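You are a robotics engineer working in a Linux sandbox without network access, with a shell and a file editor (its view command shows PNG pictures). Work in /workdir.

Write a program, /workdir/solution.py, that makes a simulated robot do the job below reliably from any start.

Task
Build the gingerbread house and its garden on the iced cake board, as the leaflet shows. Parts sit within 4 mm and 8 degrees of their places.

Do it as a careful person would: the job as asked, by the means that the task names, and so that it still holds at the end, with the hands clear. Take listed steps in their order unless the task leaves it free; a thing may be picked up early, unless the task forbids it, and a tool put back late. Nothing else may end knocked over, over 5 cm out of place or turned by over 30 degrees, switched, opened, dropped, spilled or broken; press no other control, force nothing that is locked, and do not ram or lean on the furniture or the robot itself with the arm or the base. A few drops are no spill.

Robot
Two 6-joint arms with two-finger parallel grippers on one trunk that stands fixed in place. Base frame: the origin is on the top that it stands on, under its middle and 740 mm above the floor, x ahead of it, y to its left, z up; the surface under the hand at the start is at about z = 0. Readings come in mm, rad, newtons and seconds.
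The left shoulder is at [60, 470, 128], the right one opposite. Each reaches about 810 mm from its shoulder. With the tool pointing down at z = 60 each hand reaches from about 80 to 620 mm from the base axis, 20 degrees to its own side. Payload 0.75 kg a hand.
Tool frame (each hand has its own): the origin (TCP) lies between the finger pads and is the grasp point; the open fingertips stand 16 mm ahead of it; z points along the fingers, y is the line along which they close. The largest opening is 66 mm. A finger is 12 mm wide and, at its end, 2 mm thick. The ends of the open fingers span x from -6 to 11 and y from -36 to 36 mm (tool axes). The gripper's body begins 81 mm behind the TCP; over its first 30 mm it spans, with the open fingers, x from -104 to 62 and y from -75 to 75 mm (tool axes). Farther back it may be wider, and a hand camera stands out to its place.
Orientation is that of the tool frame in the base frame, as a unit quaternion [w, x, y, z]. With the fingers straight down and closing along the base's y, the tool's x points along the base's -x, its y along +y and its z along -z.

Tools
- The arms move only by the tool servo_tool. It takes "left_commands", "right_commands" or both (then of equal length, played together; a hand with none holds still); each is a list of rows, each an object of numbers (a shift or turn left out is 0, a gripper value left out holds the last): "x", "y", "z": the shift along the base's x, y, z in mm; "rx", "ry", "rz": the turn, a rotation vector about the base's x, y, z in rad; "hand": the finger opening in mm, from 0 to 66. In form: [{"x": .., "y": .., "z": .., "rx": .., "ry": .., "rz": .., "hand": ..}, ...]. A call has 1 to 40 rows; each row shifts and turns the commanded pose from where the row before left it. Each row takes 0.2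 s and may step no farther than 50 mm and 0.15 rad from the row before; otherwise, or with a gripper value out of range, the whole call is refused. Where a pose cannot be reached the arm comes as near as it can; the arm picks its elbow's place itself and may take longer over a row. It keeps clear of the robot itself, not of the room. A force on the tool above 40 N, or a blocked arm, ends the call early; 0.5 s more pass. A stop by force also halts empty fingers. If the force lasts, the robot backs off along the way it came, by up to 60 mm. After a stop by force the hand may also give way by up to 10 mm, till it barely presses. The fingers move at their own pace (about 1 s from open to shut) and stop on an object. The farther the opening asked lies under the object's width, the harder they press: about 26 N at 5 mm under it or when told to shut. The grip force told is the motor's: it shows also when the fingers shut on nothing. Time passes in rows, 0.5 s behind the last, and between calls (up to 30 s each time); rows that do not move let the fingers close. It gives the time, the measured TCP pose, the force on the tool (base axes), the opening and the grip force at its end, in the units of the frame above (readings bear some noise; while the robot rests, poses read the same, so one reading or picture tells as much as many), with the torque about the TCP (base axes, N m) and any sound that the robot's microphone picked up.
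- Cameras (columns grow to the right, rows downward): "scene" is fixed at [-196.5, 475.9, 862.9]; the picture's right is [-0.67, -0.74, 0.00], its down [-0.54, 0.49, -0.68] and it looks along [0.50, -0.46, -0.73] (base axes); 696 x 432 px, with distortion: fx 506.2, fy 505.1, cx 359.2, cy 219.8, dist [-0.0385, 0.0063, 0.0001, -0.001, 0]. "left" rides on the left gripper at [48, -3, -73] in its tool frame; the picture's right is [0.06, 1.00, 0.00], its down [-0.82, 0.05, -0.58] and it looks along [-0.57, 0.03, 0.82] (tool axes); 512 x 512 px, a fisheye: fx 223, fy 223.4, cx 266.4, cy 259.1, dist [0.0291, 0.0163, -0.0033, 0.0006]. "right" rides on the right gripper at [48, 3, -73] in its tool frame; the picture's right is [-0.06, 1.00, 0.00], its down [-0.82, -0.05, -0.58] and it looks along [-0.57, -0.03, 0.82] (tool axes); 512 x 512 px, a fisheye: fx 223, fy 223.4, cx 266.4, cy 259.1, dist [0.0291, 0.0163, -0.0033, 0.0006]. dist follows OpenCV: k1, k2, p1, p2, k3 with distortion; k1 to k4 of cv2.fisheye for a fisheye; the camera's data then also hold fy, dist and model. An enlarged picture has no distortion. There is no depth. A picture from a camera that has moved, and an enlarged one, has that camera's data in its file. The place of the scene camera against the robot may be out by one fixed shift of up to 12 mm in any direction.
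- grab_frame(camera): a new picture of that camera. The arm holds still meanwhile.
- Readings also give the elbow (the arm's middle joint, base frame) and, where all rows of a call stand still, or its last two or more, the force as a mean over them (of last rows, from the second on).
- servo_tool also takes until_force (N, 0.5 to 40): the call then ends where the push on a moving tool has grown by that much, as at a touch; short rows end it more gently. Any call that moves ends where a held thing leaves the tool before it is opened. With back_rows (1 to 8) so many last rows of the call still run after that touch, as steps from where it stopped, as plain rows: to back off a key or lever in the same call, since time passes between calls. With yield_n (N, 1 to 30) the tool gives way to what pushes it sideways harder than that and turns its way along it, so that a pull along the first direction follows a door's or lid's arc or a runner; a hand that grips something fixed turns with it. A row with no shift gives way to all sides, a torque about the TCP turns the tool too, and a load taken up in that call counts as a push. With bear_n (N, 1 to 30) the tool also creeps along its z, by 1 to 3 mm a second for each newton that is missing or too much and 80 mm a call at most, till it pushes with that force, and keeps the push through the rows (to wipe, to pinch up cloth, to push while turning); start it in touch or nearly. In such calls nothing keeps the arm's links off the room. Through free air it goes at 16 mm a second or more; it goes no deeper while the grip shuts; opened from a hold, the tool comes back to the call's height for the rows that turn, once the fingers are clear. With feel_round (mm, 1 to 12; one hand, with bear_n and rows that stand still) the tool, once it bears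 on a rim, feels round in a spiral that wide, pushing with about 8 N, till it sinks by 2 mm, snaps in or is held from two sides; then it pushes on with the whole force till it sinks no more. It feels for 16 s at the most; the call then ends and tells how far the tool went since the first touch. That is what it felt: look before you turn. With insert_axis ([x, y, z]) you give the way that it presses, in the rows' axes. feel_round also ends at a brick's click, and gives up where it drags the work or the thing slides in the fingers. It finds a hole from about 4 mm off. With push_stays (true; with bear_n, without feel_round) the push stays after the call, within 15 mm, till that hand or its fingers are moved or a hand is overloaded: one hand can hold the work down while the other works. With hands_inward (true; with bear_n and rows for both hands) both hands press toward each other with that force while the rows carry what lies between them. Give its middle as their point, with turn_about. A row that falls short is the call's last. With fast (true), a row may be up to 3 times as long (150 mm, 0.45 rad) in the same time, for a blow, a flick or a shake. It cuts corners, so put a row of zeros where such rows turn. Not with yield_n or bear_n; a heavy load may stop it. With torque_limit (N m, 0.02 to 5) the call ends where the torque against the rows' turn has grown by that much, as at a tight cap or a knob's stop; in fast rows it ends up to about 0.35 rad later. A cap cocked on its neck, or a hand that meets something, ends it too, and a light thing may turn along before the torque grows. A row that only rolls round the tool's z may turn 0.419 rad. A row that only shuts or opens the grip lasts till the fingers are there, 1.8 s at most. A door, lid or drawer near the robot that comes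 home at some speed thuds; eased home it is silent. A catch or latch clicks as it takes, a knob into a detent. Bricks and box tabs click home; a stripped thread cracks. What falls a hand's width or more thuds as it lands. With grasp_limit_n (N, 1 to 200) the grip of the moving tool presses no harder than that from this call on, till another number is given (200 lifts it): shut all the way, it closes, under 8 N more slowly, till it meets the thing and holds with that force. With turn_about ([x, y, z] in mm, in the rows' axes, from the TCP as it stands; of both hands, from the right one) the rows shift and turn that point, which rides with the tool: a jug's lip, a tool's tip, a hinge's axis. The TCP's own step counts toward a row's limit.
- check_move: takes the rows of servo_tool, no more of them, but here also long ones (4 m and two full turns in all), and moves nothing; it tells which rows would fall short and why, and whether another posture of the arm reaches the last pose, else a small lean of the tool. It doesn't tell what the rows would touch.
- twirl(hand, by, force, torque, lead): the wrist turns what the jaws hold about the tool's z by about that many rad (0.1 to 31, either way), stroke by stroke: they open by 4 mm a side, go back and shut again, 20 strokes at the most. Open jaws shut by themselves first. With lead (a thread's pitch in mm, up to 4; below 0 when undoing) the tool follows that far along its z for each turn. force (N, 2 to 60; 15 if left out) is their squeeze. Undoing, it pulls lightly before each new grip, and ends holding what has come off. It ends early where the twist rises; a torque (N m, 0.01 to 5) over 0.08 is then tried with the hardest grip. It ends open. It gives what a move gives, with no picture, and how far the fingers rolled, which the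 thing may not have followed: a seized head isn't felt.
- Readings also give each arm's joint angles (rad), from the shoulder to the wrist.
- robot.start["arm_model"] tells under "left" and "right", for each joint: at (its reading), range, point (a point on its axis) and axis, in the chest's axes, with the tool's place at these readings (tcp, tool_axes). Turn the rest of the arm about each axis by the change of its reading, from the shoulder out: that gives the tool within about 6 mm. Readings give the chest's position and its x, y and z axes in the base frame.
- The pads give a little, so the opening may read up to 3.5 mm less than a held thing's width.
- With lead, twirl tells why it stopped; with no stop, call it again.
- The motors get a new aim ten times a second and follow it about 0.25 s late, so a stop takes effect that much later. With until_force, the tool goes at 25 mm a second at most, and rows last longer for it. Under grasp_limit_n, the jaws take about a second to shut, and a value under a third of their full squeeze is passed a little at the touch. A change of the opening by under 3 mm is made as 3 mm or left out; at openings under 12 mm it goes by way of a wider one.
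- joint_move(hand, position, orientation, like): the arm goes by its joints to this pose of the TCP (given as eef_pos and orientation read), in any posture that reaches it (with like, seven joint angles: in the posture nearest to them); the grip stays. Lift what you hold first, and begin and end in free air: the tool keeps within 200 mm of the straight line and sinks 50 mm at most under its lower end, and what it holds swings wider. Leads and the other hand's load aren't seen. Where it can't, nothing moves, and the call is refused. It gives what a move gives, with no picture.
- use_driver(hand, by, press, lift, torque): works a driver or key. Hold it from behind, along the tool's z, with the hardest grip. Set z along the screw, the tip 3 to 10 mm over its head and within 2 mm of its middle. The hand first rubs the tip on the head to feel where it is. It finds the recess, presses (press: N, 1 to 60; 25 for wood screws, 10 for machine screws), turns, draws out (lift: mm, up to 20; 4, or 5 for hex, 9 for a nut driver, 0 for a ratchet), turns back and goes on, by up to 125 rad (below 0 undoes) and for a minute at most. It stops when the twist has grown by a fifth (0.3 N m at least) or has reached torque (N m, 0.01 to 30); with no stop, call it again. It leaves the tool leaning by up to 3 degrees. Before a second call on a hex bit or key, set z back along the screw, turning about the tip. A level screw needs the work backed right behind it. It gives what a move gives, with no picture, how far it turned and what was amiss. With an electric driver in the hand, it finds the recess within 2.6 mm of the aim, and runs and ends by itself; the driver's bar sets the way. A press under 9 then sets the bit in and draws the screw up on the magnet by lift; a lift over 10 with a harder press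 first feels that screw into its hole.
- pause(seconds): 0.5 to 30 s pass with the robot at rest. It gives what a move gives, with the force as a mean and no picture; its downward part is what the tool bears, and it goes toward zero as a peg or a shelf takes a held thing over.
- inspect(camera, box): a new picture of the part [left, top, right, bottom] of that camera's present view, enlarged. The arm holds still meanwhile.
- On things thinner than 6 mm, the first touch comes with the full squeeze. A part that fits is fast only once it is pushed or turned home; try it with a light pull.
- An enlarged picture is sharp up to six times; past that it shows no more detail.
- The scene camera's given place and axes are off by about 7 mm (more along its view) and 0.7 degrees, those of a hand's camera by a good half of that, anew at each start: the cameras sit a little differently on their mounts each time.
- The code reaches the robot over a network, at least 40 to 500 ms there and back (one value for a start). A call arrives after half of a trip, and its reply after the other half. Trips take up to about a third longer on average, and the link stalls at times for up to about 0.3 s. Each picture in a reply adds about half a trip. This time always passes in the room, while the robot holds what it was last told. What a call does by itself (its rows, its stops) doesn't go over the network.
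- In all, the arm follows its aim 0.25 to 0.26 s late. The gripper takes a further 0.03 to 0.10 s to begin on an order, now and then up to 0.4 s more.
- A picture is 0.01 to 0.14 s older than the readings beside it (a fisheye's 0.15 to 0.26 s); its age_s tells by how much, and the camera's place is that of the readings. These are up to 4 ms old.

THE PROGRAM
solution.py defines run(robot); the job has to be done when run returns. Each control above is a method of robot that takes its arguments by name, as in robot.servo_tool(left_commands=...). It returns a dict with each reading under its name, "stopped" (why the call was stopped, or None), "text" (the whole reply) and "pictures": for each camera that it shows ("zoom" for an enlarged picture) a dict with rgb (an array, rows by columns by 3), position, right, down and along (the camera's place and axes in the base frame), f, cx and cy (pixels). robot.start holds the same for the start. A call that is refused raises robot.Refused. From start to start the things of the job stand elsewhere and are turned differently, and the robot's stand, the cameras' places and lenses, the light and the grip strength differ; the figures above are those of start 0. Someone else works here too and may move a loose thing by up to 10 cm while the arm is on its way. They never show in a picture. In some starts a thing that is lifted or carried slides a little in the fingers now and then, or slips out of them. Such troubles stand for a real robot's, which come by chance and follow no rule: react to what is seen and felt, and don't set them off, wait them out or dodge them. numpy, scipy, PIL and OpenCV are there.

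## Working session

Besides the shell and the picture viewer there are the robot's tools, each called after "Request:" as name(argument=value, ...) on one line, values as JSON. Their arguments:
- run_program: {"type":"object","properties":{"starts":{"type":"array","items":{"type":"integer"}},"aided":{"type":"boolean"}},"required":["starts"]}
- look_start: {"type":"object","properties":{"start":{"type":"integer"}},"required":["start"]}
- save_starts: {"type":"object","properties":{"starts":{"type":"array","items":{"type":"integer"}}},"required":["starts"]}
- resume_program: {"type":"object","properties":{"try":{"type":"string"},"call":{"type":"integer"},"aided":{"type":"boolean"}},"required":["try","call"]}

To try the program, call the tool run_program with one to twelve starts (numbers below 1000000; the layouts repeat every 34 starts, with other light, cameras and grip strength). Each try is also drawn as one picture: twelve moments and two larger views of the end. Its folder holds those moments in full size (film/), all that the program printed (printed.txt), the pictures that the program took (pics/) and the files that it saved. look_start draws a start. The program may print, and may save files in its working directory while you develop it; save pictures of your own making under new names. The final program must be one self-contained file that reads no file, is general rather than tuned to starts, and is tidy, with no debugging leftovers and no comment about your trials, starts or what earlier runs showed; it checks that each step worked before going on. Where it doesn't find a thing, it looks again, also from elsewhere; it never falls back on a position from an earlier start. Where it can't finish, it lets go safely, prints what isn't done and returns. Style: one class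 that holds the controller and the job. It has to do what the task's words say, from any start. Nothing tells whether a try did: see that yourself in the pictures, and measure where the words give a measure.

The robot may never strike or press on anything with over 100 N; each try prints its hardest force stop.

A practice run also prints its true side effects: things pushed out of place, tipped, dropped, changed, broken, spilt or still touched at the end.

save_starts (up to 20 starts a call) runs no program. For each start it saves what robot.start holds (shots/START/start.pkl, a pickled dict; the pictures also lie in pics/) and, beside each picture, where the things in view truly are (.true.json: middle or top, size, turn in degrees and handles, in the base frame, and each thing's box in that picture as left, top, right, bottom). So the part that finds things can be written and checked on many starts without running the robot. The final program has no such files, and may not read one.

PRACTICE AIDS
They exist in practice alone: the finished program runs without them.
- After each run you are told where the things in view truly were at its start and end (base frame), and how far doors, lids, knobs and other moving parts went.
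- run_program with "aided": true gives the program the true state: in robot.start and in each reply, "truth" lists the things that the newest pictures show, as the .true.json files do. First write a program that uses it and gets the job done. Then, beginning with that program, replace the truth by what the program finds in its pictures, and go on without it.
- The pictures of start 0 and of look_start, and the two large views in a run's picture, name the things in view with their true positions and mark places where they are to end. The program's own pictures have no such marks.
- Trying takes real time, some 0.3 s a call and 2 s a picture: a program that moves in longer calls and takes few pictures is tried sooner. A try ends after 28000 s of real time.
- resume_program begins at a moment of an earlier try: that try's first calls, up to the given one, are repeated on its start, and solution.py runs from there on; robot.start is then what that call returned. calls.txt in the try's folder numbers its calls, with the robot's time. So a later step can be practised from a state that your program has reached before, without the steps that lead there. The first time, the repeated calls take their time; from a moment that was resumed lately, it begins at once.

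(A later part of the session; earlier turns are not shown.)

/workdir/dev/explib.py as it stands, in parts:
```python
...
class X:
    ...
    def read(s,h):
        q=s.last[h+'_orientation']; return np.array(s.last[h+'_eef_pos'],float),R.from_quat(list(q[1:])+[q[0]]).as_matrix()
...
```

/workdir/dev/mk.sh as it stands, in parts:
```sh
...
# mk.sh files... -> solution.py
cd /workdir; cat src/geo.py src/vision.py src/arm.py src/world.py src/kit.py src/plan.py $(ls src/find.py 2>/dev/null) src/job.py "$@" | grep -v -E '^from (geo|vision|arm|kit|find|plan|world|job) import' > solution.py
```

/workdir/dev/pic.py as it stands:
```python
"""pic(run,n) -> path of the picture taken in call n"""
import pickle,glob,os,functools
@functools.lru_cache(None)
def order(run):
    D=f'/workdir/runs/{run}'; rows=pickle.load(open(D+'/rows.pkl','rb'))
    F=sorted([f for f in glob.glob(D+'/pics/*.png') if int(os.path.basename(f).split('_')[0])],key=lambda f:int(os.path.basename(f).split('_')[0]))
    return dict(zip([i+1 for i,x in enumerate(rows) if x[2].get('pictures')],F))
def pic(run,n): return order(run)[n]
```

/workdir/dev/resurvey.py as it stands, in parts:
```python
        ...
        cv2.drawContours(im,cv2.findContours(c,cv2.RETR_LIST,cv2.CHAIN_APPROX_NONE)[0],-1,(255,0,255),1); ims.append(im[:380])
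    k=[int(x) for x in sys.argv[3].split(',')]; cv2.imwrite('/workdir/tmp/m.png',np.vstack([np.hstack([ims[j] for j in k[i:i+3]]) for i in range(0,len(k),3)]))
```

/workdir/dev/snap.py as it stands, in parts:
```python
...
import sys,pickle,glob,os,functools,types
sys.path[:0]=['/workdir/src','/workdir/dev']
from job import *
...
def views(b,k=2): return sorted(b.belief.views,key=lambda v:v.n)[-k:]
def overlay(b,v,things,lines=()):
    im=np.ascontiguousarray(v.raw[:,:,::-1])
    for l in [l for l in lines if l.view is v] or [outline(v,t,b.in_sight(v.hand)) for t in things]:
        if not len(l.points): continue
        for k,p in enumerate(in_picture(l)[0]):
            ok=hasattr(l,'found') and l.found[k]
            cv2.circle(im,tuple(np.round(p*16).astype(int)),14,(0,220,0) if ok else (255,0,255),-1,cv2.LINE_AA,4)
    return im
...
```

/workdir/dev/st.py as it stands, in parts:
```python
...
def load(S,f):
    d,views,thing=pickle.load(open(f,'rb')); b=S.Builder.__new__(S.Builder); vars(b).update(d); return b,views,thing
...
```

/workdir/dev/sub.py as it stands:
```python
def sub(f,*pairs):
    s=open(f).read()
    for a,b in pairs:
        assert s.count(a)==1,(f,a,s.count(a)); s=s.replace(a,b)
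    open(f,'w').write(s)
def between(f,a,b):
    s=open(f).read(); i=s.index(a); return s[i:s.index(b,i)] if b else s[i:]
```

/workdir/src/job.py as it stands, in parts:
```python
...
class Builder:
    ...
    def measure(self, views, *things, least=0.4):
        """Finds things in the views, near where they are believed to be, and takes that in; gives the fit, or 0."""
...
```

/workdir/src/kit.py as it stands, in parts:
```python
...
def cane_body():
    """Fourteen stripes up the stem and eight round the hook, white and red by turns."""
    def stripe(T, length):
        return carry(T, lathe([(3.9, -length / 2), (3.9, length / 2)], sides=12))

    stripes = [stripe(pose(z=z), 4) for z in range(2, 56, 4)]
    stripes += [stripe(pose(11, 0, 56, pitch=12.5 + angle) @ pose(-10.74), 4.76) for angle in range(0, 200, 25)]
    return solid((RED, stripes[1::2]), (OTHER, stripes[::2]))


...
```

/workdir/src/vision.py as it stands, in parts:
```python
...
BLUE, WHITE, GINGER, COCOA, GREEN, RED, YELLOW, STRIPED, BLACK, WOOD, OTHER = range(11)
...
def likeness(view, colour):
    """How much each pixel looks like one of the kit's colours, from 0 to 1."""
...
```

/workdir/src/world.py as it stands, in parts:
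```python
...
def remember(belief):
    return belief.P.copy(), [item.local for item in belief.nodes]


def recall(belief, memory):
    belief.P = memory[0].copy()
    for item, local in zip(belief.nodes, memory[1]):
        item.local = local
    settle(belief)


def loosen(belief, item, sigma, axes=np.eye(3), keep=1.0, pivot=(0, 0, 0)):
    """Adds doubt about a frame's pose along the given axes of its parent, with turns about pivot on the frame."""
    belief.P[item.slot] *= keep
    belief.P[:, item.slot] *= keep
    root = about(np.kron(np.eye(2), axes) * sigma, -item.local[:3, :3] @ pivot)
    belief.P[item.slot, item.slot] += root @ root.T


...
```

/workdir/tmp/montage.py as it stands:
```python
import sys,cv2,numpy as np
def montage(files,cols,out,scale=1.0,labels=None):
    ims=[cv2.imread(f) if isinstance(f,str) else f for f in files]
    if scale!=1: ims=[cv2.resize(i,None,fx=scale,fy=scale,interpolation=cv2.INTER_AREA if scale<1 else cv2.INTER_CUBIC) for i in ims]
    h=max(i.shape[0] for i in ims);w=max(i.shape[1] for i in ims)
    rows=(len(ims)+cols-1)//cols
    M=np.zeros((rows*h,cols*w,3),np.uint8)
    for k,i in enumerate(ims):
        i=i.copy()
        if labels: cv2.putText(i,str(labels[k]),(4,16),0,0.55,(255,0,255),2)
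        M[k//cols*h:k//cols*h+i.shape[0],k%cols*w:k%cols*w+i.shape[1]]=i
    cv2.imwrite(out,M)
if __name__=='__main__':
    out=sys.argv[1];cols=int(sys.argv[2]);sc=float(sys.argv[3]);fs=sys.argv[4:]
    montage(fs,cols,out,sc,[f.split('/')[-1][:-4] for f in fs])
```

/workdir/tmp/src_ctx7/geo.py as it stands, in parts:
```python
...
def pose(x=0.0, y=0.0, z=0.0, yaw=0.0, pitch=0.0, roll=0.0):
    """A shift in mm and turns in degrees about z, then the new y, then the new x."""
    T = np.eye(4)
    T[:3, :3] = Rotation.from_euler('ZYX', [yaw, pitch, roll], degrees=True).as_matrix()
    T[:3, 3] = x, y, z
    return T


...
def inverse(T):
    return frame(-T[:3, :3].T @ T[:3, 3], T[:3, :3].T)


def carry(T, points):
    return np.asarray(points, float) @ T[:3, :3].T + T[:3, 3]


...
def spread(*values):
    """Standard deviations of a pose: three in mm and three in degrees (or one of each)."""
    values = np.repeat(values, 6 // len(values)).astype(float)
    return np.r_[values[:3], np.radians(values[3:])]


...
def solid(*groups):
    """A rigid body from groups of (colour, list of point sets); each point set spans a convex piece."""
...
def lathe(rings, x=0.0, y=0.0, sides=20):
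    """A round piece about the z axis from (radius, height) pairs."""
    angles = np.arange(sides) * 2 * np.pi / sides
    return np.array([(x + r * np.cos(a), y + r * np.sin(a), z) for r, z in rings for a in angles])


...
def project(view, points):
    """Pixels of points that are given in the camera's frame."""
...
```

```bash
cd /workdir; sed -n '101,125p' tmp/monitor.txt; for s in 44 45 46 47 48 49 50 51; do echo == $s; grep -E "ROUTE|TROUBLE|PLACED|OVER|EXAM|NOWAY" runs/017_start$s/log.txt | sed -e 's/array//g; s/  */ /g' | cut -c1-170 | head -18; done
```

```text
02:30:42
Mem:            3984        2278        1341          13         598        1706
%CPU   RSS COMMAND
02:31:02
Mem:            3984        2224        1376          13         617        1760
%CPU   RSS COMMAND
02:31:22
Mem:            3984        2236        1356          13         626        1748
%CPU   RSS COMMAND
02:31:42
Mem:            3984        2241        1354          13         623        1743
%CPU   RSS COMMAND
== 44
[76 268s] ROUTE lollipop [('right', ([-0., 0., 53.]), ([ 0.26, 0. , -0.97]))] 0.26740348601342134
[135 357s] PLACED lollipop attempt 0 True miss 1.17 mm 1.16 deg
[135 357s] ROUTE cane [('right', ([ 0., 0., 55.]), ([ 0., 0., -1.]))] 0.3642706236999371
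[141 370s] TROUBLE cane the cane is not where it was
[190 504s] ROUTE cane [('right', ([ 0., 0., 55.]), ([ 0., 0., -1.]))] 0.36922139044158886
[249 614s] PLACED cane attempt 0 True miss 3.05 mm 4.46 deg
[249 614s] ROUTE cane [('right', ([ 0., 0., 55.]), ([ 0., 0., -1.]))] 0.36901115983172517
[255 625s] TROUBLE cane the cane is not where it was
[302 744s] ROUTE cane [('right', ([ 0., 0., 55.]), ([ 0., 0., -1.]))] 0.3935814894004944
[376 863s] PLACED cane attempt 0 True miss 2.89 mm 8.54 deg
[376 863s] TROUBLE cane the cane does not sit in its place
[385 878s] EXAMINED cane 2 True miss 1.96 mm 4.01 deg
[397 904s] OVER lollipop fit 2.06 miss 0.63 mm 0.33 deg
[397 904s] OVER cane fit 2.59 miss 1.68 mm 3.80 deg
[397 904s] OVER cane fit 2.65 miss 2.49 mm 2.56 deg
== 45
[74 266s] ROUTE lollipop [('right', ([-0., 0., 53.]), ([ 0.26, 0. , -0.97]))] 0.30023781936725125
[147 384s] PLACED lollipop attempt 1 True miss 1.15 mm 0.47 deg
[147 385s] ROUTE cane [('right', ([ 0., 0., 55.]), ([ 0., 0., -1.]))] 0.3603367133608528
[231 524s] PLACED cane attempt 0 True miss 2.66 mm 4.57 deg
[231 524s] ROUTE cane [('right', ([ 0., 0., 55.]), ([ 0., 0., -1.]))] 0.3654191332625041
[245 543s] TROUBLE cane the cane is not where it was
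[292 673s] ROUTE cane [('right', ([ 0., 0., 55.]), ([ 0., 0., -1.]))] 0.4070109623661712
[364 798s] PLACED cane attempt 0 True miss 2.96 mm 5.77 deg
[376 824s] OVER lollipop fit 1.49 miss 1.05 mm 1.23 deg
[376 824s] OVER cane fit 2.08 miss 1.26 mm 1.83 deg
[376 824s] OVER cane fit 2.49 miss 3.91 mm 7.91 deg
[386 843s] EXAMINED cane 2 True miss 2.72 mm 9.51 deg
[397 863s] EXAMINED cane 2 True miss 2.64 mm 9.45 deg
[397 863s] ROUTE cane [('left', ([ 0., 0., 55.]), ([ 0., 0., -1.]))] 0.34969027686584364
[467 966s] PLACED cane attempt 0 True miss 0.88 mm 1.61 deg
== 46
[74 262s] ROUTE lollipop [('right', ([ 0., 0., 53.]), ([ 0., 0., -1.]))] 0.00020605224662118005
[119 336s] PLACED lollipop attempt 0 True miss 2.34 mm 2.85 deg
[119 337s] ROUTE cane [('right', ([ 0., 0., 55.]), ([ 0., 0., -1.]))] 0.3658965595616148
[184 447s] PLACED cane attempt 0 True miss 2.11 mm 4.54 deg
[184 447s] ROUTE cane [('right', ([ 0., 0., 55.]), ([ 0., 0., -1.]))] 0.36807882325704244
[196 465s] TROUBLE cane the cane is not where it was
[241 583s] ROUTE cane [('right', ([ 0., 0., 55.]), ([ 0., 0., -1.]))] 0.8273773298983715
[309 713s] PLACED cane attempt 0 True miss 2.65 mm 7.89 deg
[309 713s] TROUBLE cane the cane does not sit in its place
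[318 728s] EXAMINED cane 2 True miss 1.99 mm 5.13 deg
[329 751s] OVER lollipop fit 0.98 miss 2.22 mm 2.97 deg
[329 751s] OVER cane fit 2.65 miss 1.93 mm 3.81 deg
[329 751s] OVER cane fit 2.67 miss 2.50 mm 5.50 deg
== 47
[75 228s] ROUTE lollipop [('right', ([-0., 0., 53.]), ([ 0.26, 0. , -0.97]))] 0.2851300637517564
[122 309s] PLACED lollipop attempt 0 True miss 1.26 mm 1.17 deg
[122 309s] ROUTE cane [('right', ([ 0., 0., 55.]), ([-0.5 , 0. , -0.87]))] 1.483398967407719
[189 411s] PLACED cane attempt 0 True miss 1.89 mm 3.90 deg
[189 411s] ROUTE cane [('right', ([-0., 0., 55.]), ([ 0.5 , 0. , -0.87]))] 2.4586659732382294
[191 414s] NOWAY 14.0 right [ 88. 38. 62. -37. 71. 74.] [ 32. 16. 98. -30. 82. -60.] [(22, -3.7), (21, 21.4)]
[191 414s] NOWAY 5.0 right [ 88. 38. 62. -37. 71. 74.] [ 32. 16. 98. -30. 82. -60.] [(22, -3.7), (21, 21.4)]
[191 414s] TROUBLE cane no free way for the right hand
[191 415s] ROUTE cane [('right', ([ 0., 0., 30.]), ([ 0.22, 0.13, -0.97]))] 3.374632549060687
[192 416s] NOWAY 14.0 right [ 88. 38. 62. -37. 71. 74.] [ 25. 4. 110. -19. 65. -98.] [(22, -3.7), (13, 21.3)]
[192 416s] NOWAY 5.0 right [ 88. 38. 62. -37. 71. 74.] [ 25. 4. 110. -19. 65. -98.] [(22, -3.7), (13, 21.3)]
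[192 416s] TROUBLE cane no free way for the right hand
[192 416s] ROUTE cane [('right', ([-0., 0., 55.]), ([ 0.5 , 0. , -0.87]))] 3.433965885438016
[193 417s] NOWAY 14.0 right [ 88. 38. 62. -37. 71. 74.] [ 31. 15. 97. -30. 83. 119.] [(22, -3.7), (21, 20.8)]
[193 418s] NOWAY 5.0 right [ 88. 38. 62. -37. 71. 74.] [ 31. 15. 97. -30. 83. 119.] [(22, -3.7), (21, 20.8)]
[193 418s] TROUBLE cane no free way for the right hand
[193 418s] ROUTE cane [('right', ([-0., 0., 55.]), ([ 0.5 , 0. , -0.87]))] 3.9837719098791324
[194 420s] NOWAY 14.0 right [ 88. 38. 62. -37. 71. 74.] [ 32. 16. 98. -30. 82. -60.] [(22, -3.7), (21, 21.4)]
== 48
[75 268s] ROUTE lollipop [('right', ([-0., 0., 53.]), ([ 0.26, 0. , -0.97]))] 0.2948067048340981
[128 360s] PLACED lollipop attempt 0 True miss 0.86 mm 0.37 deg
[128 360s] ROUTE cane [('right', ([ 0., 0., 55.]), ([ 0., 0., -1.]))] 0.36575820921422686
[183 457s] PLACED cane attempt 0 True miss 1.05 mm 4.07 deg
[183 457s] ROUTE cane [('right', ([ 0., 0., 55.]), ([ 0., 0., -1.]))] 0.36910582877542963
[247 557s] PLACED cane attempt 0 True miss 1.87 mm 3.70 deg
[259 586s] OVER lollipop fit 1.06 miss 0.77 mm 1.02 deg
[259 586s] OVER cane fit 2.81 miss 1.73 mm 2.25 deg
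[259 586s] OVER cane fit 2.36 miss 4.36 mm 6.67 deg
[269 606s] EXAMINED cane 2 True miss 2.16 mm 3.33 deg
== 49
[74 234s] ROUTE lollipop [('right', ([-0., 0., 53.]), ([ 0.26, 0. , -0.97]))] 0.260537396346588
[133 333s] PLACED lollipop attempt 0 True miss 1.18 mm 1.60 deg
[133 333s] ROUTE cane [('right', ([ 0., 0., 55.]), ([ 0., 0., -1.]))] 0.36697430299683464
[191 435s] PLACED cane attempt 0 True miss 1.91 mm 4.07 deg
[191 435s] ROUTE cane [('right', ([ 0., 0., 55.]), ([ 0., 0., -1.]))] 0.36552933837676704
[267 560s] PLACED cane attempt 0 True miss 1.95 mm 3.71 deg
[278 584s] OVER lollipop fit 1.60 miss 0.67 mm 0.67 deg
[278 584s] OVER cane fit 2.14 miss 1.71 mm 4.30 deg
[278 584s] OVER cane fit 1.84 miss 1.65 mm 1.35 deg
== 50
[80 286s] ROUTE lollipop [('right', ([-0., 0., 53.]), ([ 0.26, 0. , -0.97]))] 0.2758687088879721
[215 504s] PLACED lollipop attempt 3 True miss 1.14 mm 0.94 deg
[215 504s] ROUTE cane [('right', ([ 0., 0., 55.]), ([ 0., 0., -1.]))] 0.35982112687798207
[271 597s] PLACED cane attempt 0 True miss 1.77 mm 3.66 deg
[271 597s] ROUTE cane [('right', ([ 0., 0., 55.]), ([ 0., 0., -1.]))] 0.3779873598951704
[298 651s] TROUBLE cane the cane has swung round in the hand
[298 651s] ROUTE cane [('right', ([-1., -0., 48.]), ([ 0.39, -0.02, -0.92]))] 0.5534105567798857
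[380 782s] PLACED cane attempt 1 True miss 1.41 mm 4.66 deg
[390 804s] OVER lollipop fit 1.65 miss 0.71 mm 0.96 deg
[390 804s] OVER cane fit 2.53 miss 2.41 mm 2.23 deg
[390 804s] OVER cane fit 2.86 miss 0.62 mm 4.35 deg
== 51
[80 279s] ROUTE lollipop [('right', ([ 0., 0., 53.]), ([ 0., 0., -1.]))] 0.0013791441195671883
[131 368s] PLACED lollipop attempt 0 True miss 2.18 mm 1.09 deg
[131 368s] ROUTE cane [('right', ([ 0., 0., 55.]), ([ 0., 0., -1.]))] 0.36283298573549216
[204 487s] PLACED cane attempt 0 True miss 2.38 mm 5.31 deg
[204 487s] ROUTE cane [('right', ([ 0., 0., 55.]), ([ 0., 0., -1.]))] 0.37416581645794755
[287 632s] PLACED cane attempt 0 True miss 0.84 mm 4.85 deg
[297 656s] OVER lollipop fit 2.08 miss 2.02 mm 2.35 deg
[297 656s] OVER cane fit 1.76 miss 3.44 mm 6.39 deg
[297 656s] OVER cane fit 2.41 miss 3.04 mm 5.59 deg
[306 672s] EXAMINED cane 2 True miss 2.87 mm 6.57 deg
[315 687s] EXAMINED cane 2 True miss 2.72 mm 6.56 deg
[315 687s] ROUTE cane [('right', ([ 0., 0., 55.]), ([ 0., 0., -1.]))] 0.33707420805026556
[401 801s] PLACED cane attempt 0 True miss 0.74 mm 2.43 deg
```

```bash
cd /workdir && awk -F'[][ ]' '$2>=135 && $2<=143 || $2>=190 && $2<=262' runs/017_start44/log.txt | grep -v -E "app |File|\^|down lost|board" | sed -e 's/array//g; s/  */ /g' | cut -c1-170; python3 - <<'E'
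import pickle,numpy as np
for s in range(44,52):
    rows=pickle.load(open(f'/workdir/runs/017_start{s}/rows.pkl','rb')); last={}; prev=None; moves=[]
    for n,(nm,k,r) in enumerate(rows):
        for t in r.get('truth') or []:
            if 'board' in t['name']: B=t
            if 'door biscuit' in t['name'] or 'fence' in t['name']:
                key=(t['name'],t['centre'][1]>-255+(-50 if s in(46,51) else 0)); c=np.array(t['centre'])
                if key in last and np.linalg.norm(c-last[key][1])>1.5: moves.append((last[key][0],n+1,(c-last[key][1]).tolist()))
                last[key]=(n+1,c)
        c=[t for t in r.get('truth') or [] if t['name']=='candy cane']
        if len(c)==2: C=c
    a=np.radians(B['yaw']); R=np.array([[np.cos(a),np.sin(a)],[-np.sin(a),np.cos(a)]])
    print(s,[((R@(np.array(t['centre'][:2])-B['centre'][:2])).round(1).tolist(),(t['yaw']-B['yaw']+90)%180-90,t['tilt']) for t in C],moves[:3])
E
```

```text
[135 357s] see rl lollipop q0.71 ['124/158 0.18', '150/168 0.40'] moved [0.4 0.1 0.9] [2.4 0.2 0.1] 
[135 357s] PLACED lollipop attempt 0 True miss 1.17 mm 1.16 deg
[135 357s] ROUTE cane [('right', ([ 0., 0., 55.]), ([ 0., 0., -1.]))] 0.3642706236999371
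[135 357s] way left 1 [ 17. -14. 98. -0. 96. 17.]
[137 362s] way right 1 [ 11. 5. 105. 2. 69. 104.]
[139 367s] see r cane q0.37 [] moved [0. 0. 0.] [0. 0. 0.] err [ 2.5 -1.5 1.2] -2.9
[140 369s] see r cane q0.79 ['29/43 0.57'] moved [-0.7 1. -0.3] [6. 0.9 1.9] err [ 5.2 -1.4 -0.5] -1.1
[141 370s] see r cane q0.40 [] moved [0. 0. 0.] [0. 0. 0.] err [ 5.2 -1.4 -0.5] -1.1
[141 370s] TROUBLE cane the cane is not where it was
[143 371s] way right 1 [ 17. -14. 98. -0. 96. 17.]
[190 503s] SURVEY 19 views 16 found
[190 503s] FOUND roof [247. 393. 6.] yaw -90 up 1.00 score 0.68 gain 12412
[190 503s] FOUND roof [184. 253. 6.] yaw 26 up 1.00 score 0.68 gain 11901
[190 503s] FOUND window gable [427. 246. 7.] yaw 90 up 1.00 score 0.66 gain 6335
[190 503s] FOUND doorway gable [428. 392. 9.] yaw 90 up 1.00 score 0.66 gain 4970
[190 503s] FOUND wall [361. 391. 9.] yaw 89 up 1.00 score 0.72 gain 2901
[190 503s] FOUND wall [361. 246. 9.] yaw 89 up 1.00 score 0.75 gain 3977
[190 503s] FOUND fence [ 282. -304. 12.] yaw 90 up 1.00 score 0.83 gain 1813
[190 503s] FOUND fence [ 284. -208. 11.] yaw 90 up 1.00 score 0.84 gain 1389
[190 503s] FOUND pointed tree [ 423. -296. 11.] yaw 88 up 1.00 score 0.90 gain 2539
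[190 503s] FOUND pointed tree [ 424. -206. 10.] yaw 89 up 1.00 score 0.90 gain 2319
[190 503s] FOUND split-top tree [ 358. -295. 11.] yaw 89 up 1.00 score 0.92 gain 2426
[190 503s] FOUND split-top tree [ 359. -205. 11.] yaw 89 up 1.00 score 0.92 gain 2266
[190 503s] FOUND door [ 212. -205. 10.] yaw 108 up 1.00 score 0.89 gain 761
[190 503s] FOUND chimney [ 122. -145. 4.] yaw 33 up 1.00 score 0.35 gain 920
[190 503s] FOUND cane [ 423. -387. 13.] yaw -87 up 1.00 score 0.66 gain 1164
[190 503s] FOUND cane [ 357. -387. 13.] yaw -87 up 1.00 score 0.65 gain 1107
[190 504s] ROUTE cane [('right', ([ 0., 0., 55.]), ([ 0., 0., -1.]))] 0.36922139044158886
[191 517s] way right 1 [ 13. 4. 106. 1. 67. -80.]
[193 521s] see r cane q0.49 ['63/156 1.16'] moved [ 1.2 -2.5 -2.1] [ 0.6 -0. -5.1] err [ 4. 0.1 -0.8] -2.1
[194 523s] see r cane q0.87 ['19/23 0.37'] moved [ 0.1 0.7 -0.7] [-3.8 0.6 -2.9] err [-1.9 -0.5 1.5] 0.1
[195 524s] see r cane q0.54 ['69/271 0.96'] moved [-3.9 -2.2 -4.8] [-2.7 3.8 2.2] err [-1.3 -1.7 -3.1] 2.6
[195 524s] round -1054 of 1503
[200 528s] see r cane q0.43 ['65/234 0.77'] moved [ 0.3 -0.4 -0.7] [-0.1 -0.2 -0.4] err [-1. -1.5 -4. ] 2.1
[201 530s] see r cane q0.89 ['23/30 0.16'] moved [ 0.8 0.4 -2.1] [ 0.6 -0.5 -2.6] err [-1.2 -1.5 -5.3] -0.1
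[202 531s] see r cane q0.50 ['83/242 0.71'] moved [-0.3 -2.5 -2.9] [-2.3 0.5 1.3] err [-0.3 -1.4 -8. ] 1.2
[206 535s] grasped 6.8 8 [-0.27 0.07 1.27] [0.39 0.01 0.4 ]
[207 541s] way right 3 [ 72. 23. 80. 1. 76. -19.]
[209 553s] way left 1 [ 43. 31. 75. 51. 89. -74.]
[212 559s] squash 1.000 width 6.8 of 8.0
[212 559s] see rl cane q0.54 ['73/341 1.55', '150/219 0.11'] moved [ 0.6 -3.9 1.2] [-1. 0.2 1.4] err [ 0.9 -0.5 -8.5] -1.9
[214 563s] see rl cane q0.73 ['29/33 0.92', '48/72 0.22'] moved [-0. -3.1 0.5] [-0.3 0.2 2.2] err [ 0.6 -0.9 -9.3] -1.1
[216 567s] squash 1.000 width 6.8 of 8.0
[216 567s] see rl cane q0.54 ['104/352 0.66', '154/230 0.09'] moved [ 0. 0.3 -0.4] [-0.5 -0.1 3. ] err [-0.4 0.5 -9.6] 1.9
[216 567s] round -1082 of 3098
[218 570s] squash 0.995 width 6.8 of 8.0
[218 571s] see rl cane q0.43 ['58/266 1.36', '65/164 2.19'] moved [-0. -0. 0.] [-0. 0. -0.1] err [ 0.9 0.6 -8.7] -1.8
[220 576s] see rl cane q0.72 ['27/34 0.88', '50/71 0.29'] moved [-0.8 2. -0.4] [1.4 0.7 0. ] err [-0.2 0.3 -9.4] -1.6
[222 579s] squash 1.000 width 6.8 of 8.0
[222 580s] see rl cane q0.53 ['102/351 0.75', '149/225 0.19'] moved [-0.2 -0.9 -0.5] [-1.2 -0.6 3.6] err [-0.2 0.3 -8.6] 2.0
[227 585s] squash 1.000 width 6.8 of 8.0
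[227 586s] see rl cane q0.62 ['90/324 0.69', '115/163 0.11'] moved [ 0. -0.6 1.2] [-0.3 0.1 -0.2] err [-0.4 0.4 -8.6] 1.4
[240 600s] squash 1.000 width 6.8 of 8.0
[240 601s] see rl cane q0.62 ['98/310 0.75', '97/119 0.36'] moved [-0.3 0.5 0.7] [ 1.2 0.2 -0.1] err [ 0.1 0.7 -9.7] 1.2
[240 601s] DOWN 0 True height -2.9 top -2.7
[245 608s] see rl cane q0.45 ['33/140 0.74', '180/235 0.19'] moved [-0.6 -0.3 -0.7] [ 3.1 -0.4 1.4] err [ 0.2 -0.8 -2.2] 2.6
[247 612s] see rl cane q0.69 ['13/23 0.85', '69/81 0.83'] moved [ 1.6 -2. 0.4] [-1.7 -2.3 2. ] err [-0.9 0.3 -0.2] 3.2
[249 614s] see rl cane q0.44 ['52/174 0.81', '132/249 1.13'] moved [0.6 1. 1.1] [-0.6 0.1 -4.1] err [-2.3 0.4 1. ] -0.9
[249 614s] PLACED cane attempt 0 True miss 3.05 mm 4.46 deg
[249 614s] ROUTE cane [('right', ([ 0., 0., 55.]), ([ 0., 0., -1.]))] 0.36901115983172517
[249 614s] way left 1 [ 17. -14. 98. -0. 96. 17.]
[251 618s] way right 1 [ 15. -6. 119. 0. 66. 103.]
[253 622s] see r cane q0.34 [] moved [0. 0. 0.] [0. 0. 0.] err [-4.4 -9.3 0.4] -39.2
[254 624s] see r cane q0.70 ['20/42 0.78'] moved [ 0.9 -0.3 1.5] [ 1.8 4.4 12.6] err [-3.5 -3.3 1.4] -26.7
[255 625s] see r cane q0.36 [] moved [0. 0. 0.] [0. 0. 0.] err [-3.5 -3.3 1.4] -26.7
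[255 625s] TROUBLE cane the cane is not where it was
[257 626s] way right 1 [ 17. -14. 98. -0. 96. 17.]
[258 629s] way right 1 [ 7. 1. 78. 8. 108. 38.]
[260 631s] way right 1 [ 6. 21. 66. 10. 115. 159.]
[262 635s] way right 1 [ 30. 14. 75. -10. 109. 148.]
44 [([-37.7, -98.4], 2.0, 4), ([39.3, -97.7], -1.0, 4)] [(206, 207, [1.0, -1.0, 3.0]), (206, 207, [0.0, -1.0, 10.0]), (206, 207, [1.0, 0.0, 3.0])]
45 [([38.6, -98.4], 0.0, 4), ([-39.4, -97.7], -1.0, 4)] []
46 [([-38.6, -99.4], 3.0, 4), ([38.4, -97.7], 2.0, 4)] []
47 [([38.9, -98.3], 1.0, 4), ([-65.0, 429.6], 77.0, 2)] []
48 [([38.5, -99.7], -3.0, 4), ([-39.6, -97.4], 0.0, 4)] []
49 [([38.3, -97.7], 0.0, 4), ([-38.7, -97.3], -1.0, 4)] []
50 [([-39.5, -98.4], 4.0, 3), ([38.0, -97.5], -1.0, 4)] []
51 [([-38.6, -99.4], 3.0, 4), ([38.5, -97.4], -1.0, 4)] [(223, 224, [2.0, 0.0, 0.0])]
```

```bash
cd /workdir && cat > tmp/c1.py <<'E'
import sys; sys.path.insert(0,'/workdir/dev')
from snap import *
ims=[];lab=[]
for run,n,k in [('017_start44',139,1),('017_start44',193,1),('017_start44',212,2),('017_start44',245,2)]:
    b=load(run,n); V=views(b,k); part=min([p for p in b.parts if p.name=='cane'],key=lambda p:np.linalg.norm(p.T[:3,3]-V[0].hand.tool.T[:3,3]))
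    q=b.measure(V,part,least=0.1); print(n,q,b.last[2][:3],np.degrees(b.last[2][3:]))
    for v in V:
        ims+= [overlay(b,v,[part],b.last[1]),np.repeat(np.uint8(likeness(v,RED)*255)[...,None],3,2)]; lab+=[n,'']
montage(ims,4,'/workdir/tmp/m.png',0.85,lab)
E
python3 tmp/c1.py
```

```text
139 0.3665221115844383 [ 0.66  2.55 -0.93] [ 1.08 -0.15  2.14]
193 0.48786179981813016 [ 1.21 -2.49 -2.09] [ 0.62 -0.02 -5.11]
212 0.5391562289727 [ 0.61 -3.85  1.18] [-1.01  0.25  1.42]
245 0.46229346940249794 [0.07 0.75 0.56] [ 2.29  0.23 -1.69]
```

View /workdir/tmp/m.png

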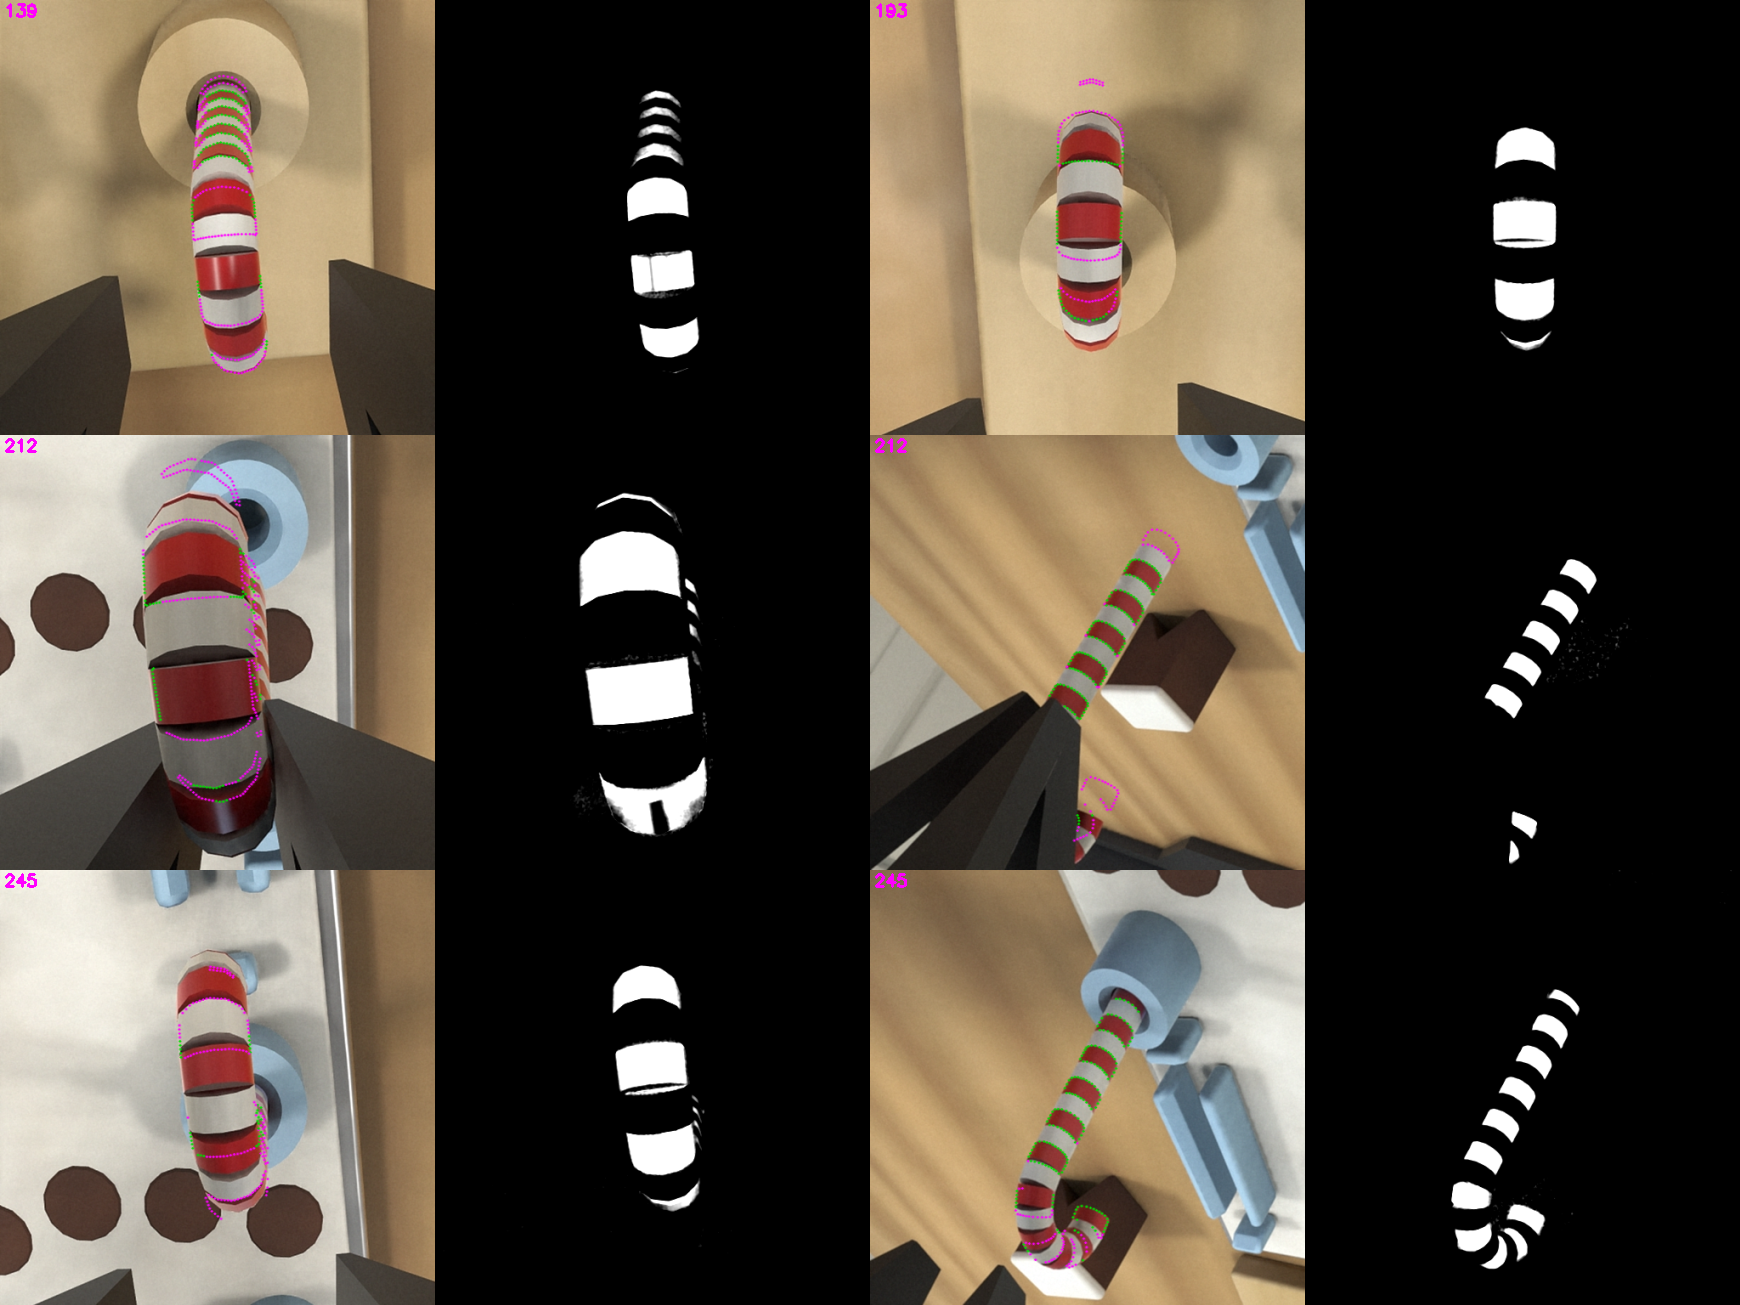

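```bash
cd /workdir && grep -E "see .* cane" runs/017_start45/log.txt | awk -F'[][ ]' '$2>=377 && $2<=397' | cut -c1-120; cat > tmp/c2.py <<'E'
import sys; sys.path.insert(0,'/workdir/dev')
from snap import *
import re
ims=[];lab=[]
for run in ('017_start45','017_start51','017_start44'):
    L=open(f'/workdir/runs/{run}/log.txt').read()
    ns=[int(m) for m in re.findall(r'\[(\d+) \d+s\] EXAMINED',L)]
    n=ns[0]
    for m in (n-1,n): ims.append(cv2.imread(pic(run,m))); lab.append(m)
montage(ims,3,'/workdir/tmp/m.png',1,lab)
E
python3 tmp/c2.py
```

```text
[382 838s]   see lr cane q0.57 ['115/202 0.15', '170/220 0.22'] moved [0.3 0.3 1.5] [ 2.6 -0.7 -3.6] err [ 0.2  0.1 -1.1
[384 841s]   see lr cane q0.69 ['6/23 1.07', '81/89 0.12'] moved [0.3 0.5 2. ] [ 2.4 -0.5 -3. ] err [-0.   0.1 -0.5] 0.6
[386 843s]   see lr cane q0.55 ['121/205 0.21', '181/233 0.13'] moved [ 0.3 -0.1  0.5] [ 0.2 -0.3 -0.8] err [-0.   0.4  
[393 858s]   see lr cane q0.56 ['114/198 0.14', '172/227 0.16'] moved [ 0.  -0.1  0. ] [ 0.  -0.1  0. ] err [ 0.2  0.  -
[395 861s]   see lr cane q0.67 ['7/24 1.12', '82/91 0.15'] moved [0.1 0.2 0.6] [0.  0.  0.7] err [-0.1  0.  -0.5] 0.7
[397 863s]   see lr cane q0.58 ['125/202 0.40', '177/230 0.28'] moved [ 0.1 -0.   0.7] [ 0.3 -0.1 -1.7] err [-0.   0.4  
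```

View /workdir/tmp/m.png

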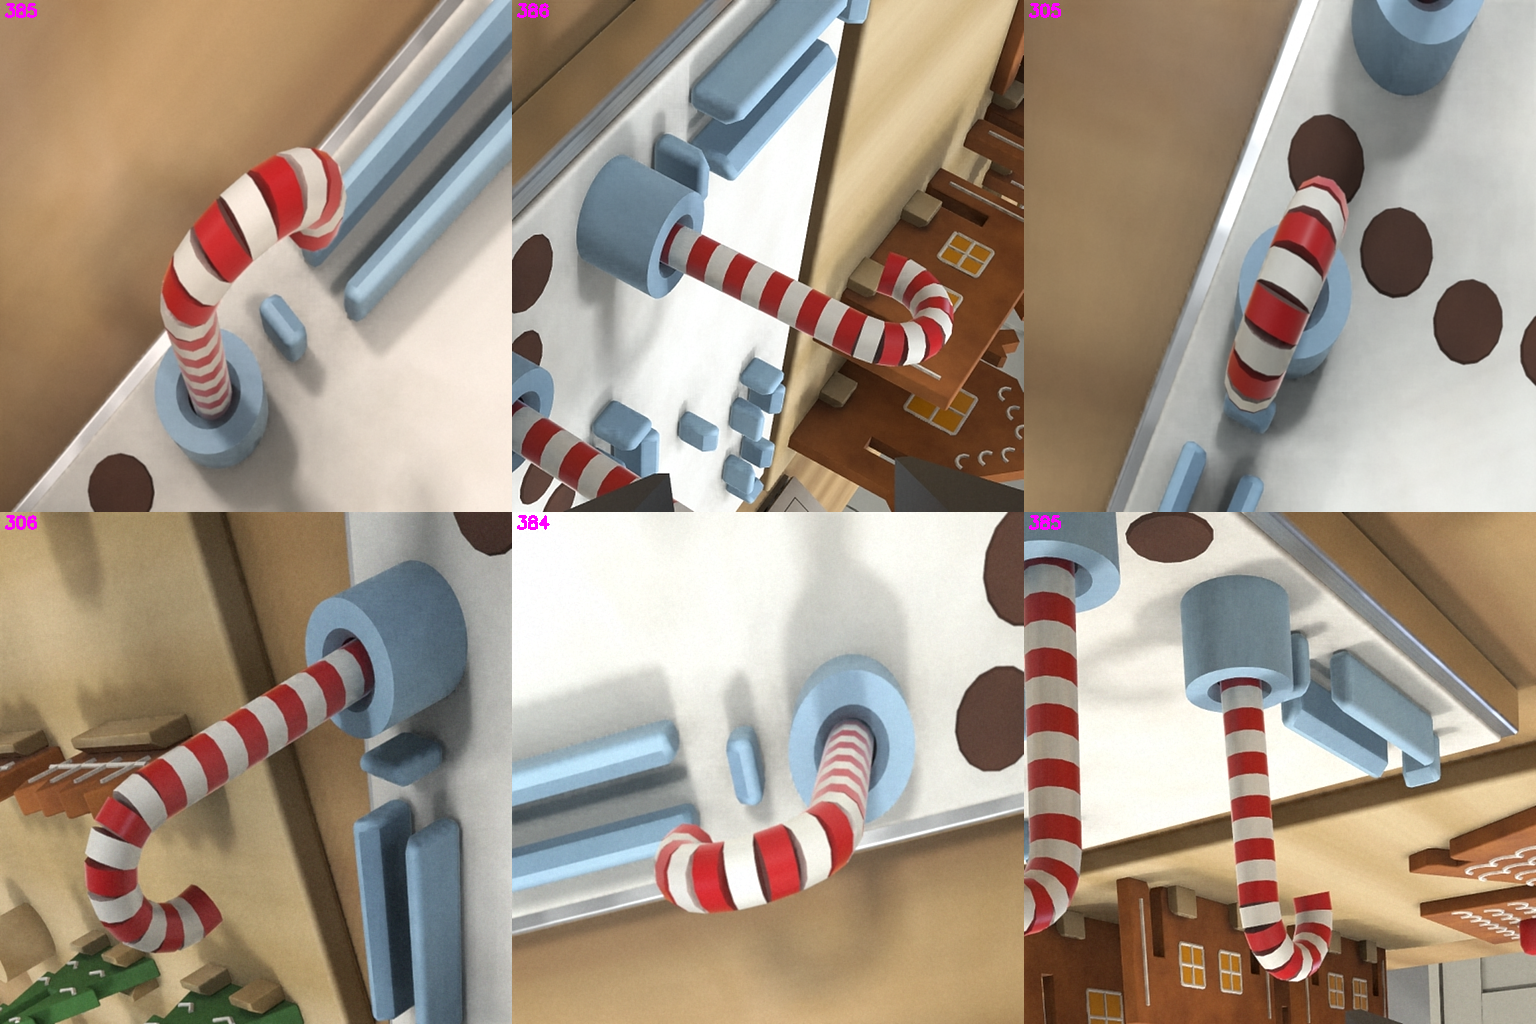

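```bash
cd /workdir && cat > tmp/c3.py <<'E'
import sys; sys.path.insert(0,'/workdir/dev')
from snap import *
def cane(N,st,R,r=3.9,ext=0.0,H=56):
    def stripe(T, length): return carry(T, lathe([(r, -length / 2), (r, length / 2)], sides=12))
    S=[stripe(pose(z=z*H/56), H/14) for z in range(2, 56, 4)]
    S+=[stripe(pose(R,0,H,pitch=st/2+k*st)@pose(-R*np.cos(np.radians(st/2))),2*R*np.sin(np.radians(st/2))+ext) for k in range(N)]
    return solid((RED,S[1::2]),(OTHER,S[::2]))
C=[]
for run,n in [('017_start45',386),('017_start51',306),('017_start44',385)]:
    b=load(run,n); V=views(b); part=min([p for p in b.parts if p.name=='cane'],key=lambda p:sum(np.linalg.norm(project(v,carry(inverse(v.T),p.T[:3,3]+[0,0,30]))-256) for v in V)); C.append((b,V,part,remember(b.belief)))
def ev(*a,**k):
    body=cane(*a,**k); out=[]; ims=[]
    for b,V,part,mem in C:
        recall(b.belief,mem); part.body=body; loosen(b.belief,part,spread(1.5,3)); q=b.measure(V,part,least=0.1); L=b.last[1]
        out.append((q,sum(l.found.sum() for l in L)/sum(len(l.found) for l in L),np.mean(np.concatenate([np.abs(l.offsets[l.found]) for l in L])))); ims+=[overlay(b,v,[part],L) for v in V]
    print(a,k,np.mean(out,0).round(3)); return ims
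if __name__=='__main__':
    for a in eval(sys.argv[1]): ims=ev(*a)
    montage(ims,3,'/workdir/tmp/m.png',1)
E
python3 tmp/c3.py "[(8,25,11),(10,18,11),(10,19,11),(10,21,11),(10,22,11),(10,20,10.5),(10,20,11.5),(10,20,11)]"
```

```text
(8, 25, 11) {} [0.55 0.55 0.92]
(10, 18, 11) {} [0.59 0.61 1.04]
(10, 19, 11) {} [0.71 0.72 1.06]
(10, 21, 11) {} [0.8  0.8  0.96]
(10, 22, 11) {} [0.67 0.68 1.14]
(10, 20, 10.5) {} [0.73 0.76 0.9 ]
(10, 20, 11.5) {} [0.8  0.86 0.8 ]
(10, 20, 11) {} [0.79 0.88 0.71]
```

View /workdir/tmp/m.png

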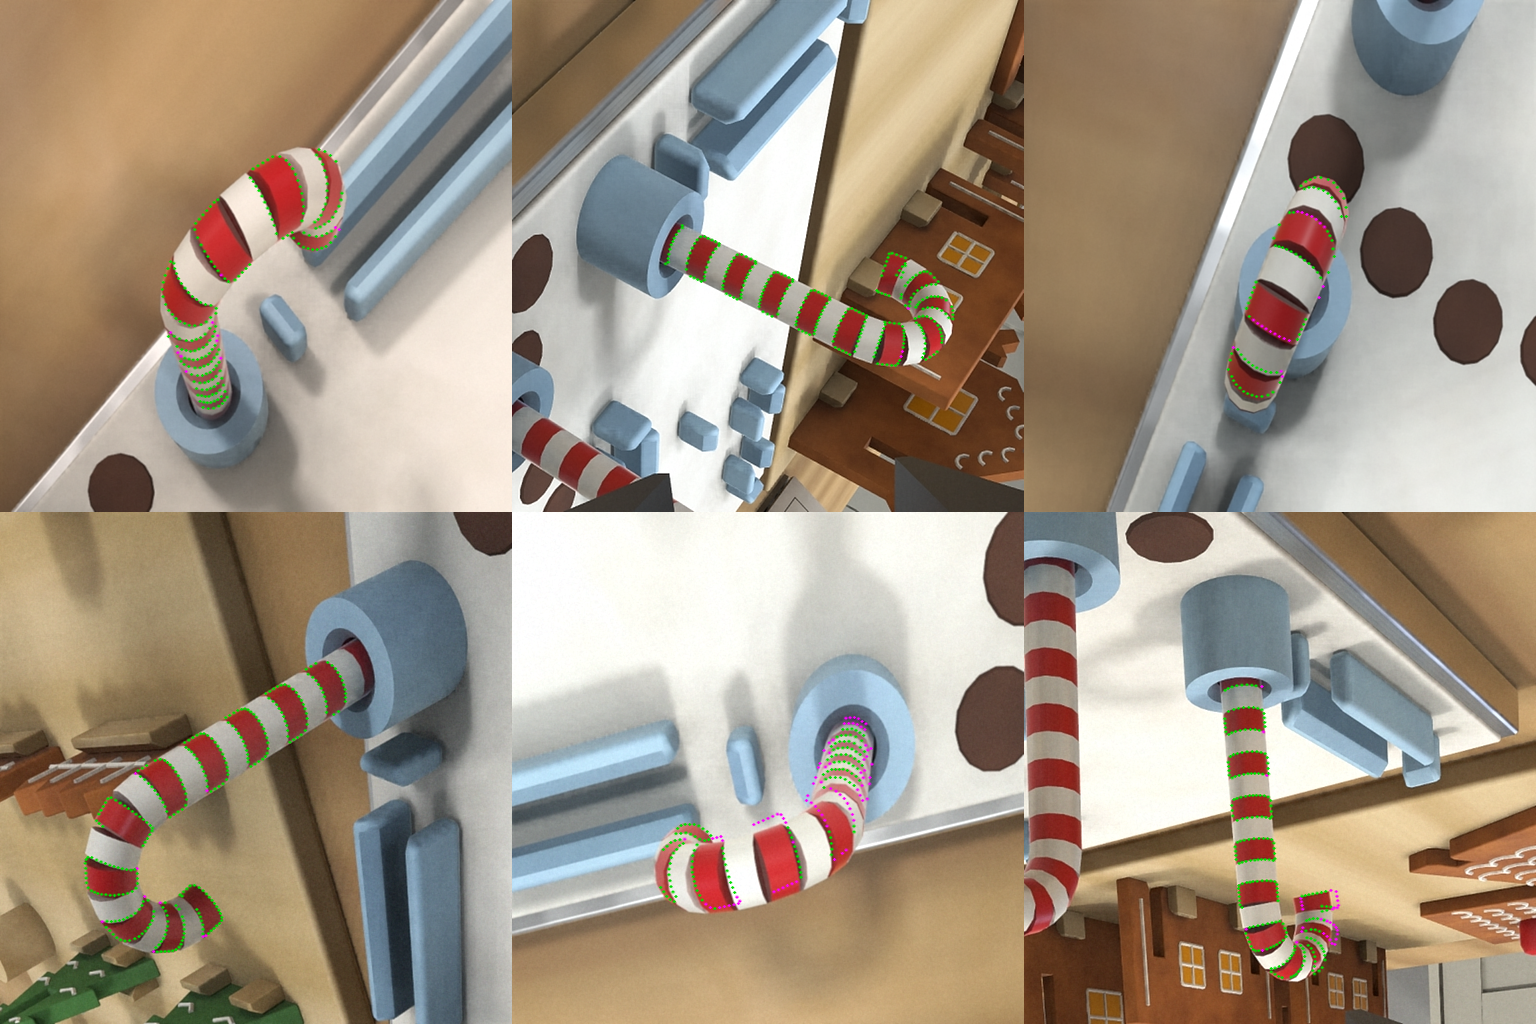

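```bash
cd /workdir && python3 - <<'E'
import sys; sys.path.insert(0,'dev')
from sub import *
sub('src/kit.py',("and eight round the hook","and ten round the hook"),("pose(11, 0, 56, pitch=12.5 + angle) @ pose(-10.74), 4.76) for angle in range(0, 200, 25)]","pose(11, 0, 56, pitch=angle) @ pose(-10.83), 3.82) for angle in range(10, 200, 20)]"))
E
cat > dev/bench.py <<'E'
"""bench.py run-glob name [max]: redo the first close measurement of each spot with today's code"""
import sys; sys.path.insert(0,'/workdir/dev')
from snap import *
import re,time
def cases(pat,name):
    for D in sorted(glob.glob('/workdir/runs/'+pat)):
        run=os.path.basename(D); last=-9
        for m in re.finditer(r'\[(\d+) \d+s\] +see (\w+) %s q(\S+)'%name,open(D+'/log.txt').read()):
            n=int(m[1])
            if n-last>2: yield run,n,len(m[2]),float(m[3])
            last=n
def redo(run,n,k,name):
    b=load(run,n); V=views(b,k)
    if any(v.model=='fisheye' for v in V) and k==1 and 0: return
    part=min([p for p in b.parts if p.name==name],key=lambda p:sum(np.linalg.norm(project(v,carry(inverse(v.T)@p.T,p.body.middle))-256) for v in V))
    if part.body is not part.sort.body and name=='cane': part.body=part.sort.body
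    return b,V,part
if __name__=='__main__':
    name=sys.argv[2]; C=list(cases(sys.argv[1],name)); C=C[::max(1,len(C)//int(sys.argv[3]))]; R=[]; bad=[]; t=0
    for run,n,k,q0 in C:
        b,V,part=redo(run,n,k,name)
        if len(sys.argv)>4: loosen(b.belief,part,spread(*eval(sys.argv[4])))
        if k==2: [b.measure([v],b.board) for v in V]
        t0=time.time(); q=b.measure(V,part,least=0.05); t+=time.time()-t0; L=b.last[1]
        f=sum(l.found.sum() for l in L)/max(1,sum(len(l.found) for l in L)); R.append((q0,q,f)); bad.append((f,run,n,q,[overlay(b,v,[part],L) for v in V]))
    R=np.array(R); print(len(R),'old q',np.percentile(R[:,0],[10,25,50]),'new q',np.percentile(R[:,1],[10,25,50]),'found',np.percentile(R[:,2],[10,25,50]),'%.2fs'%(t/len(R)))
    bad.sort(key=lambda x:x[0]); ims=[(i,'%s %d f%.2f q%.2f'%(x[1][-2:],x[2],x[0],x[3])) for x in bad for i in x[4]][:12]
    montage([i[0] for i in ims],4,'/workdir/tmp/m.png',0.8,[i[1] for i in ims])
E
python3 dev/bench.py '017*' cane 50 2,3
```

```text
69 old q [0.37 0.43 0.49] new q [0.57 0.66 0.76] found [0.58 0.67 0.79] 0.30s
```

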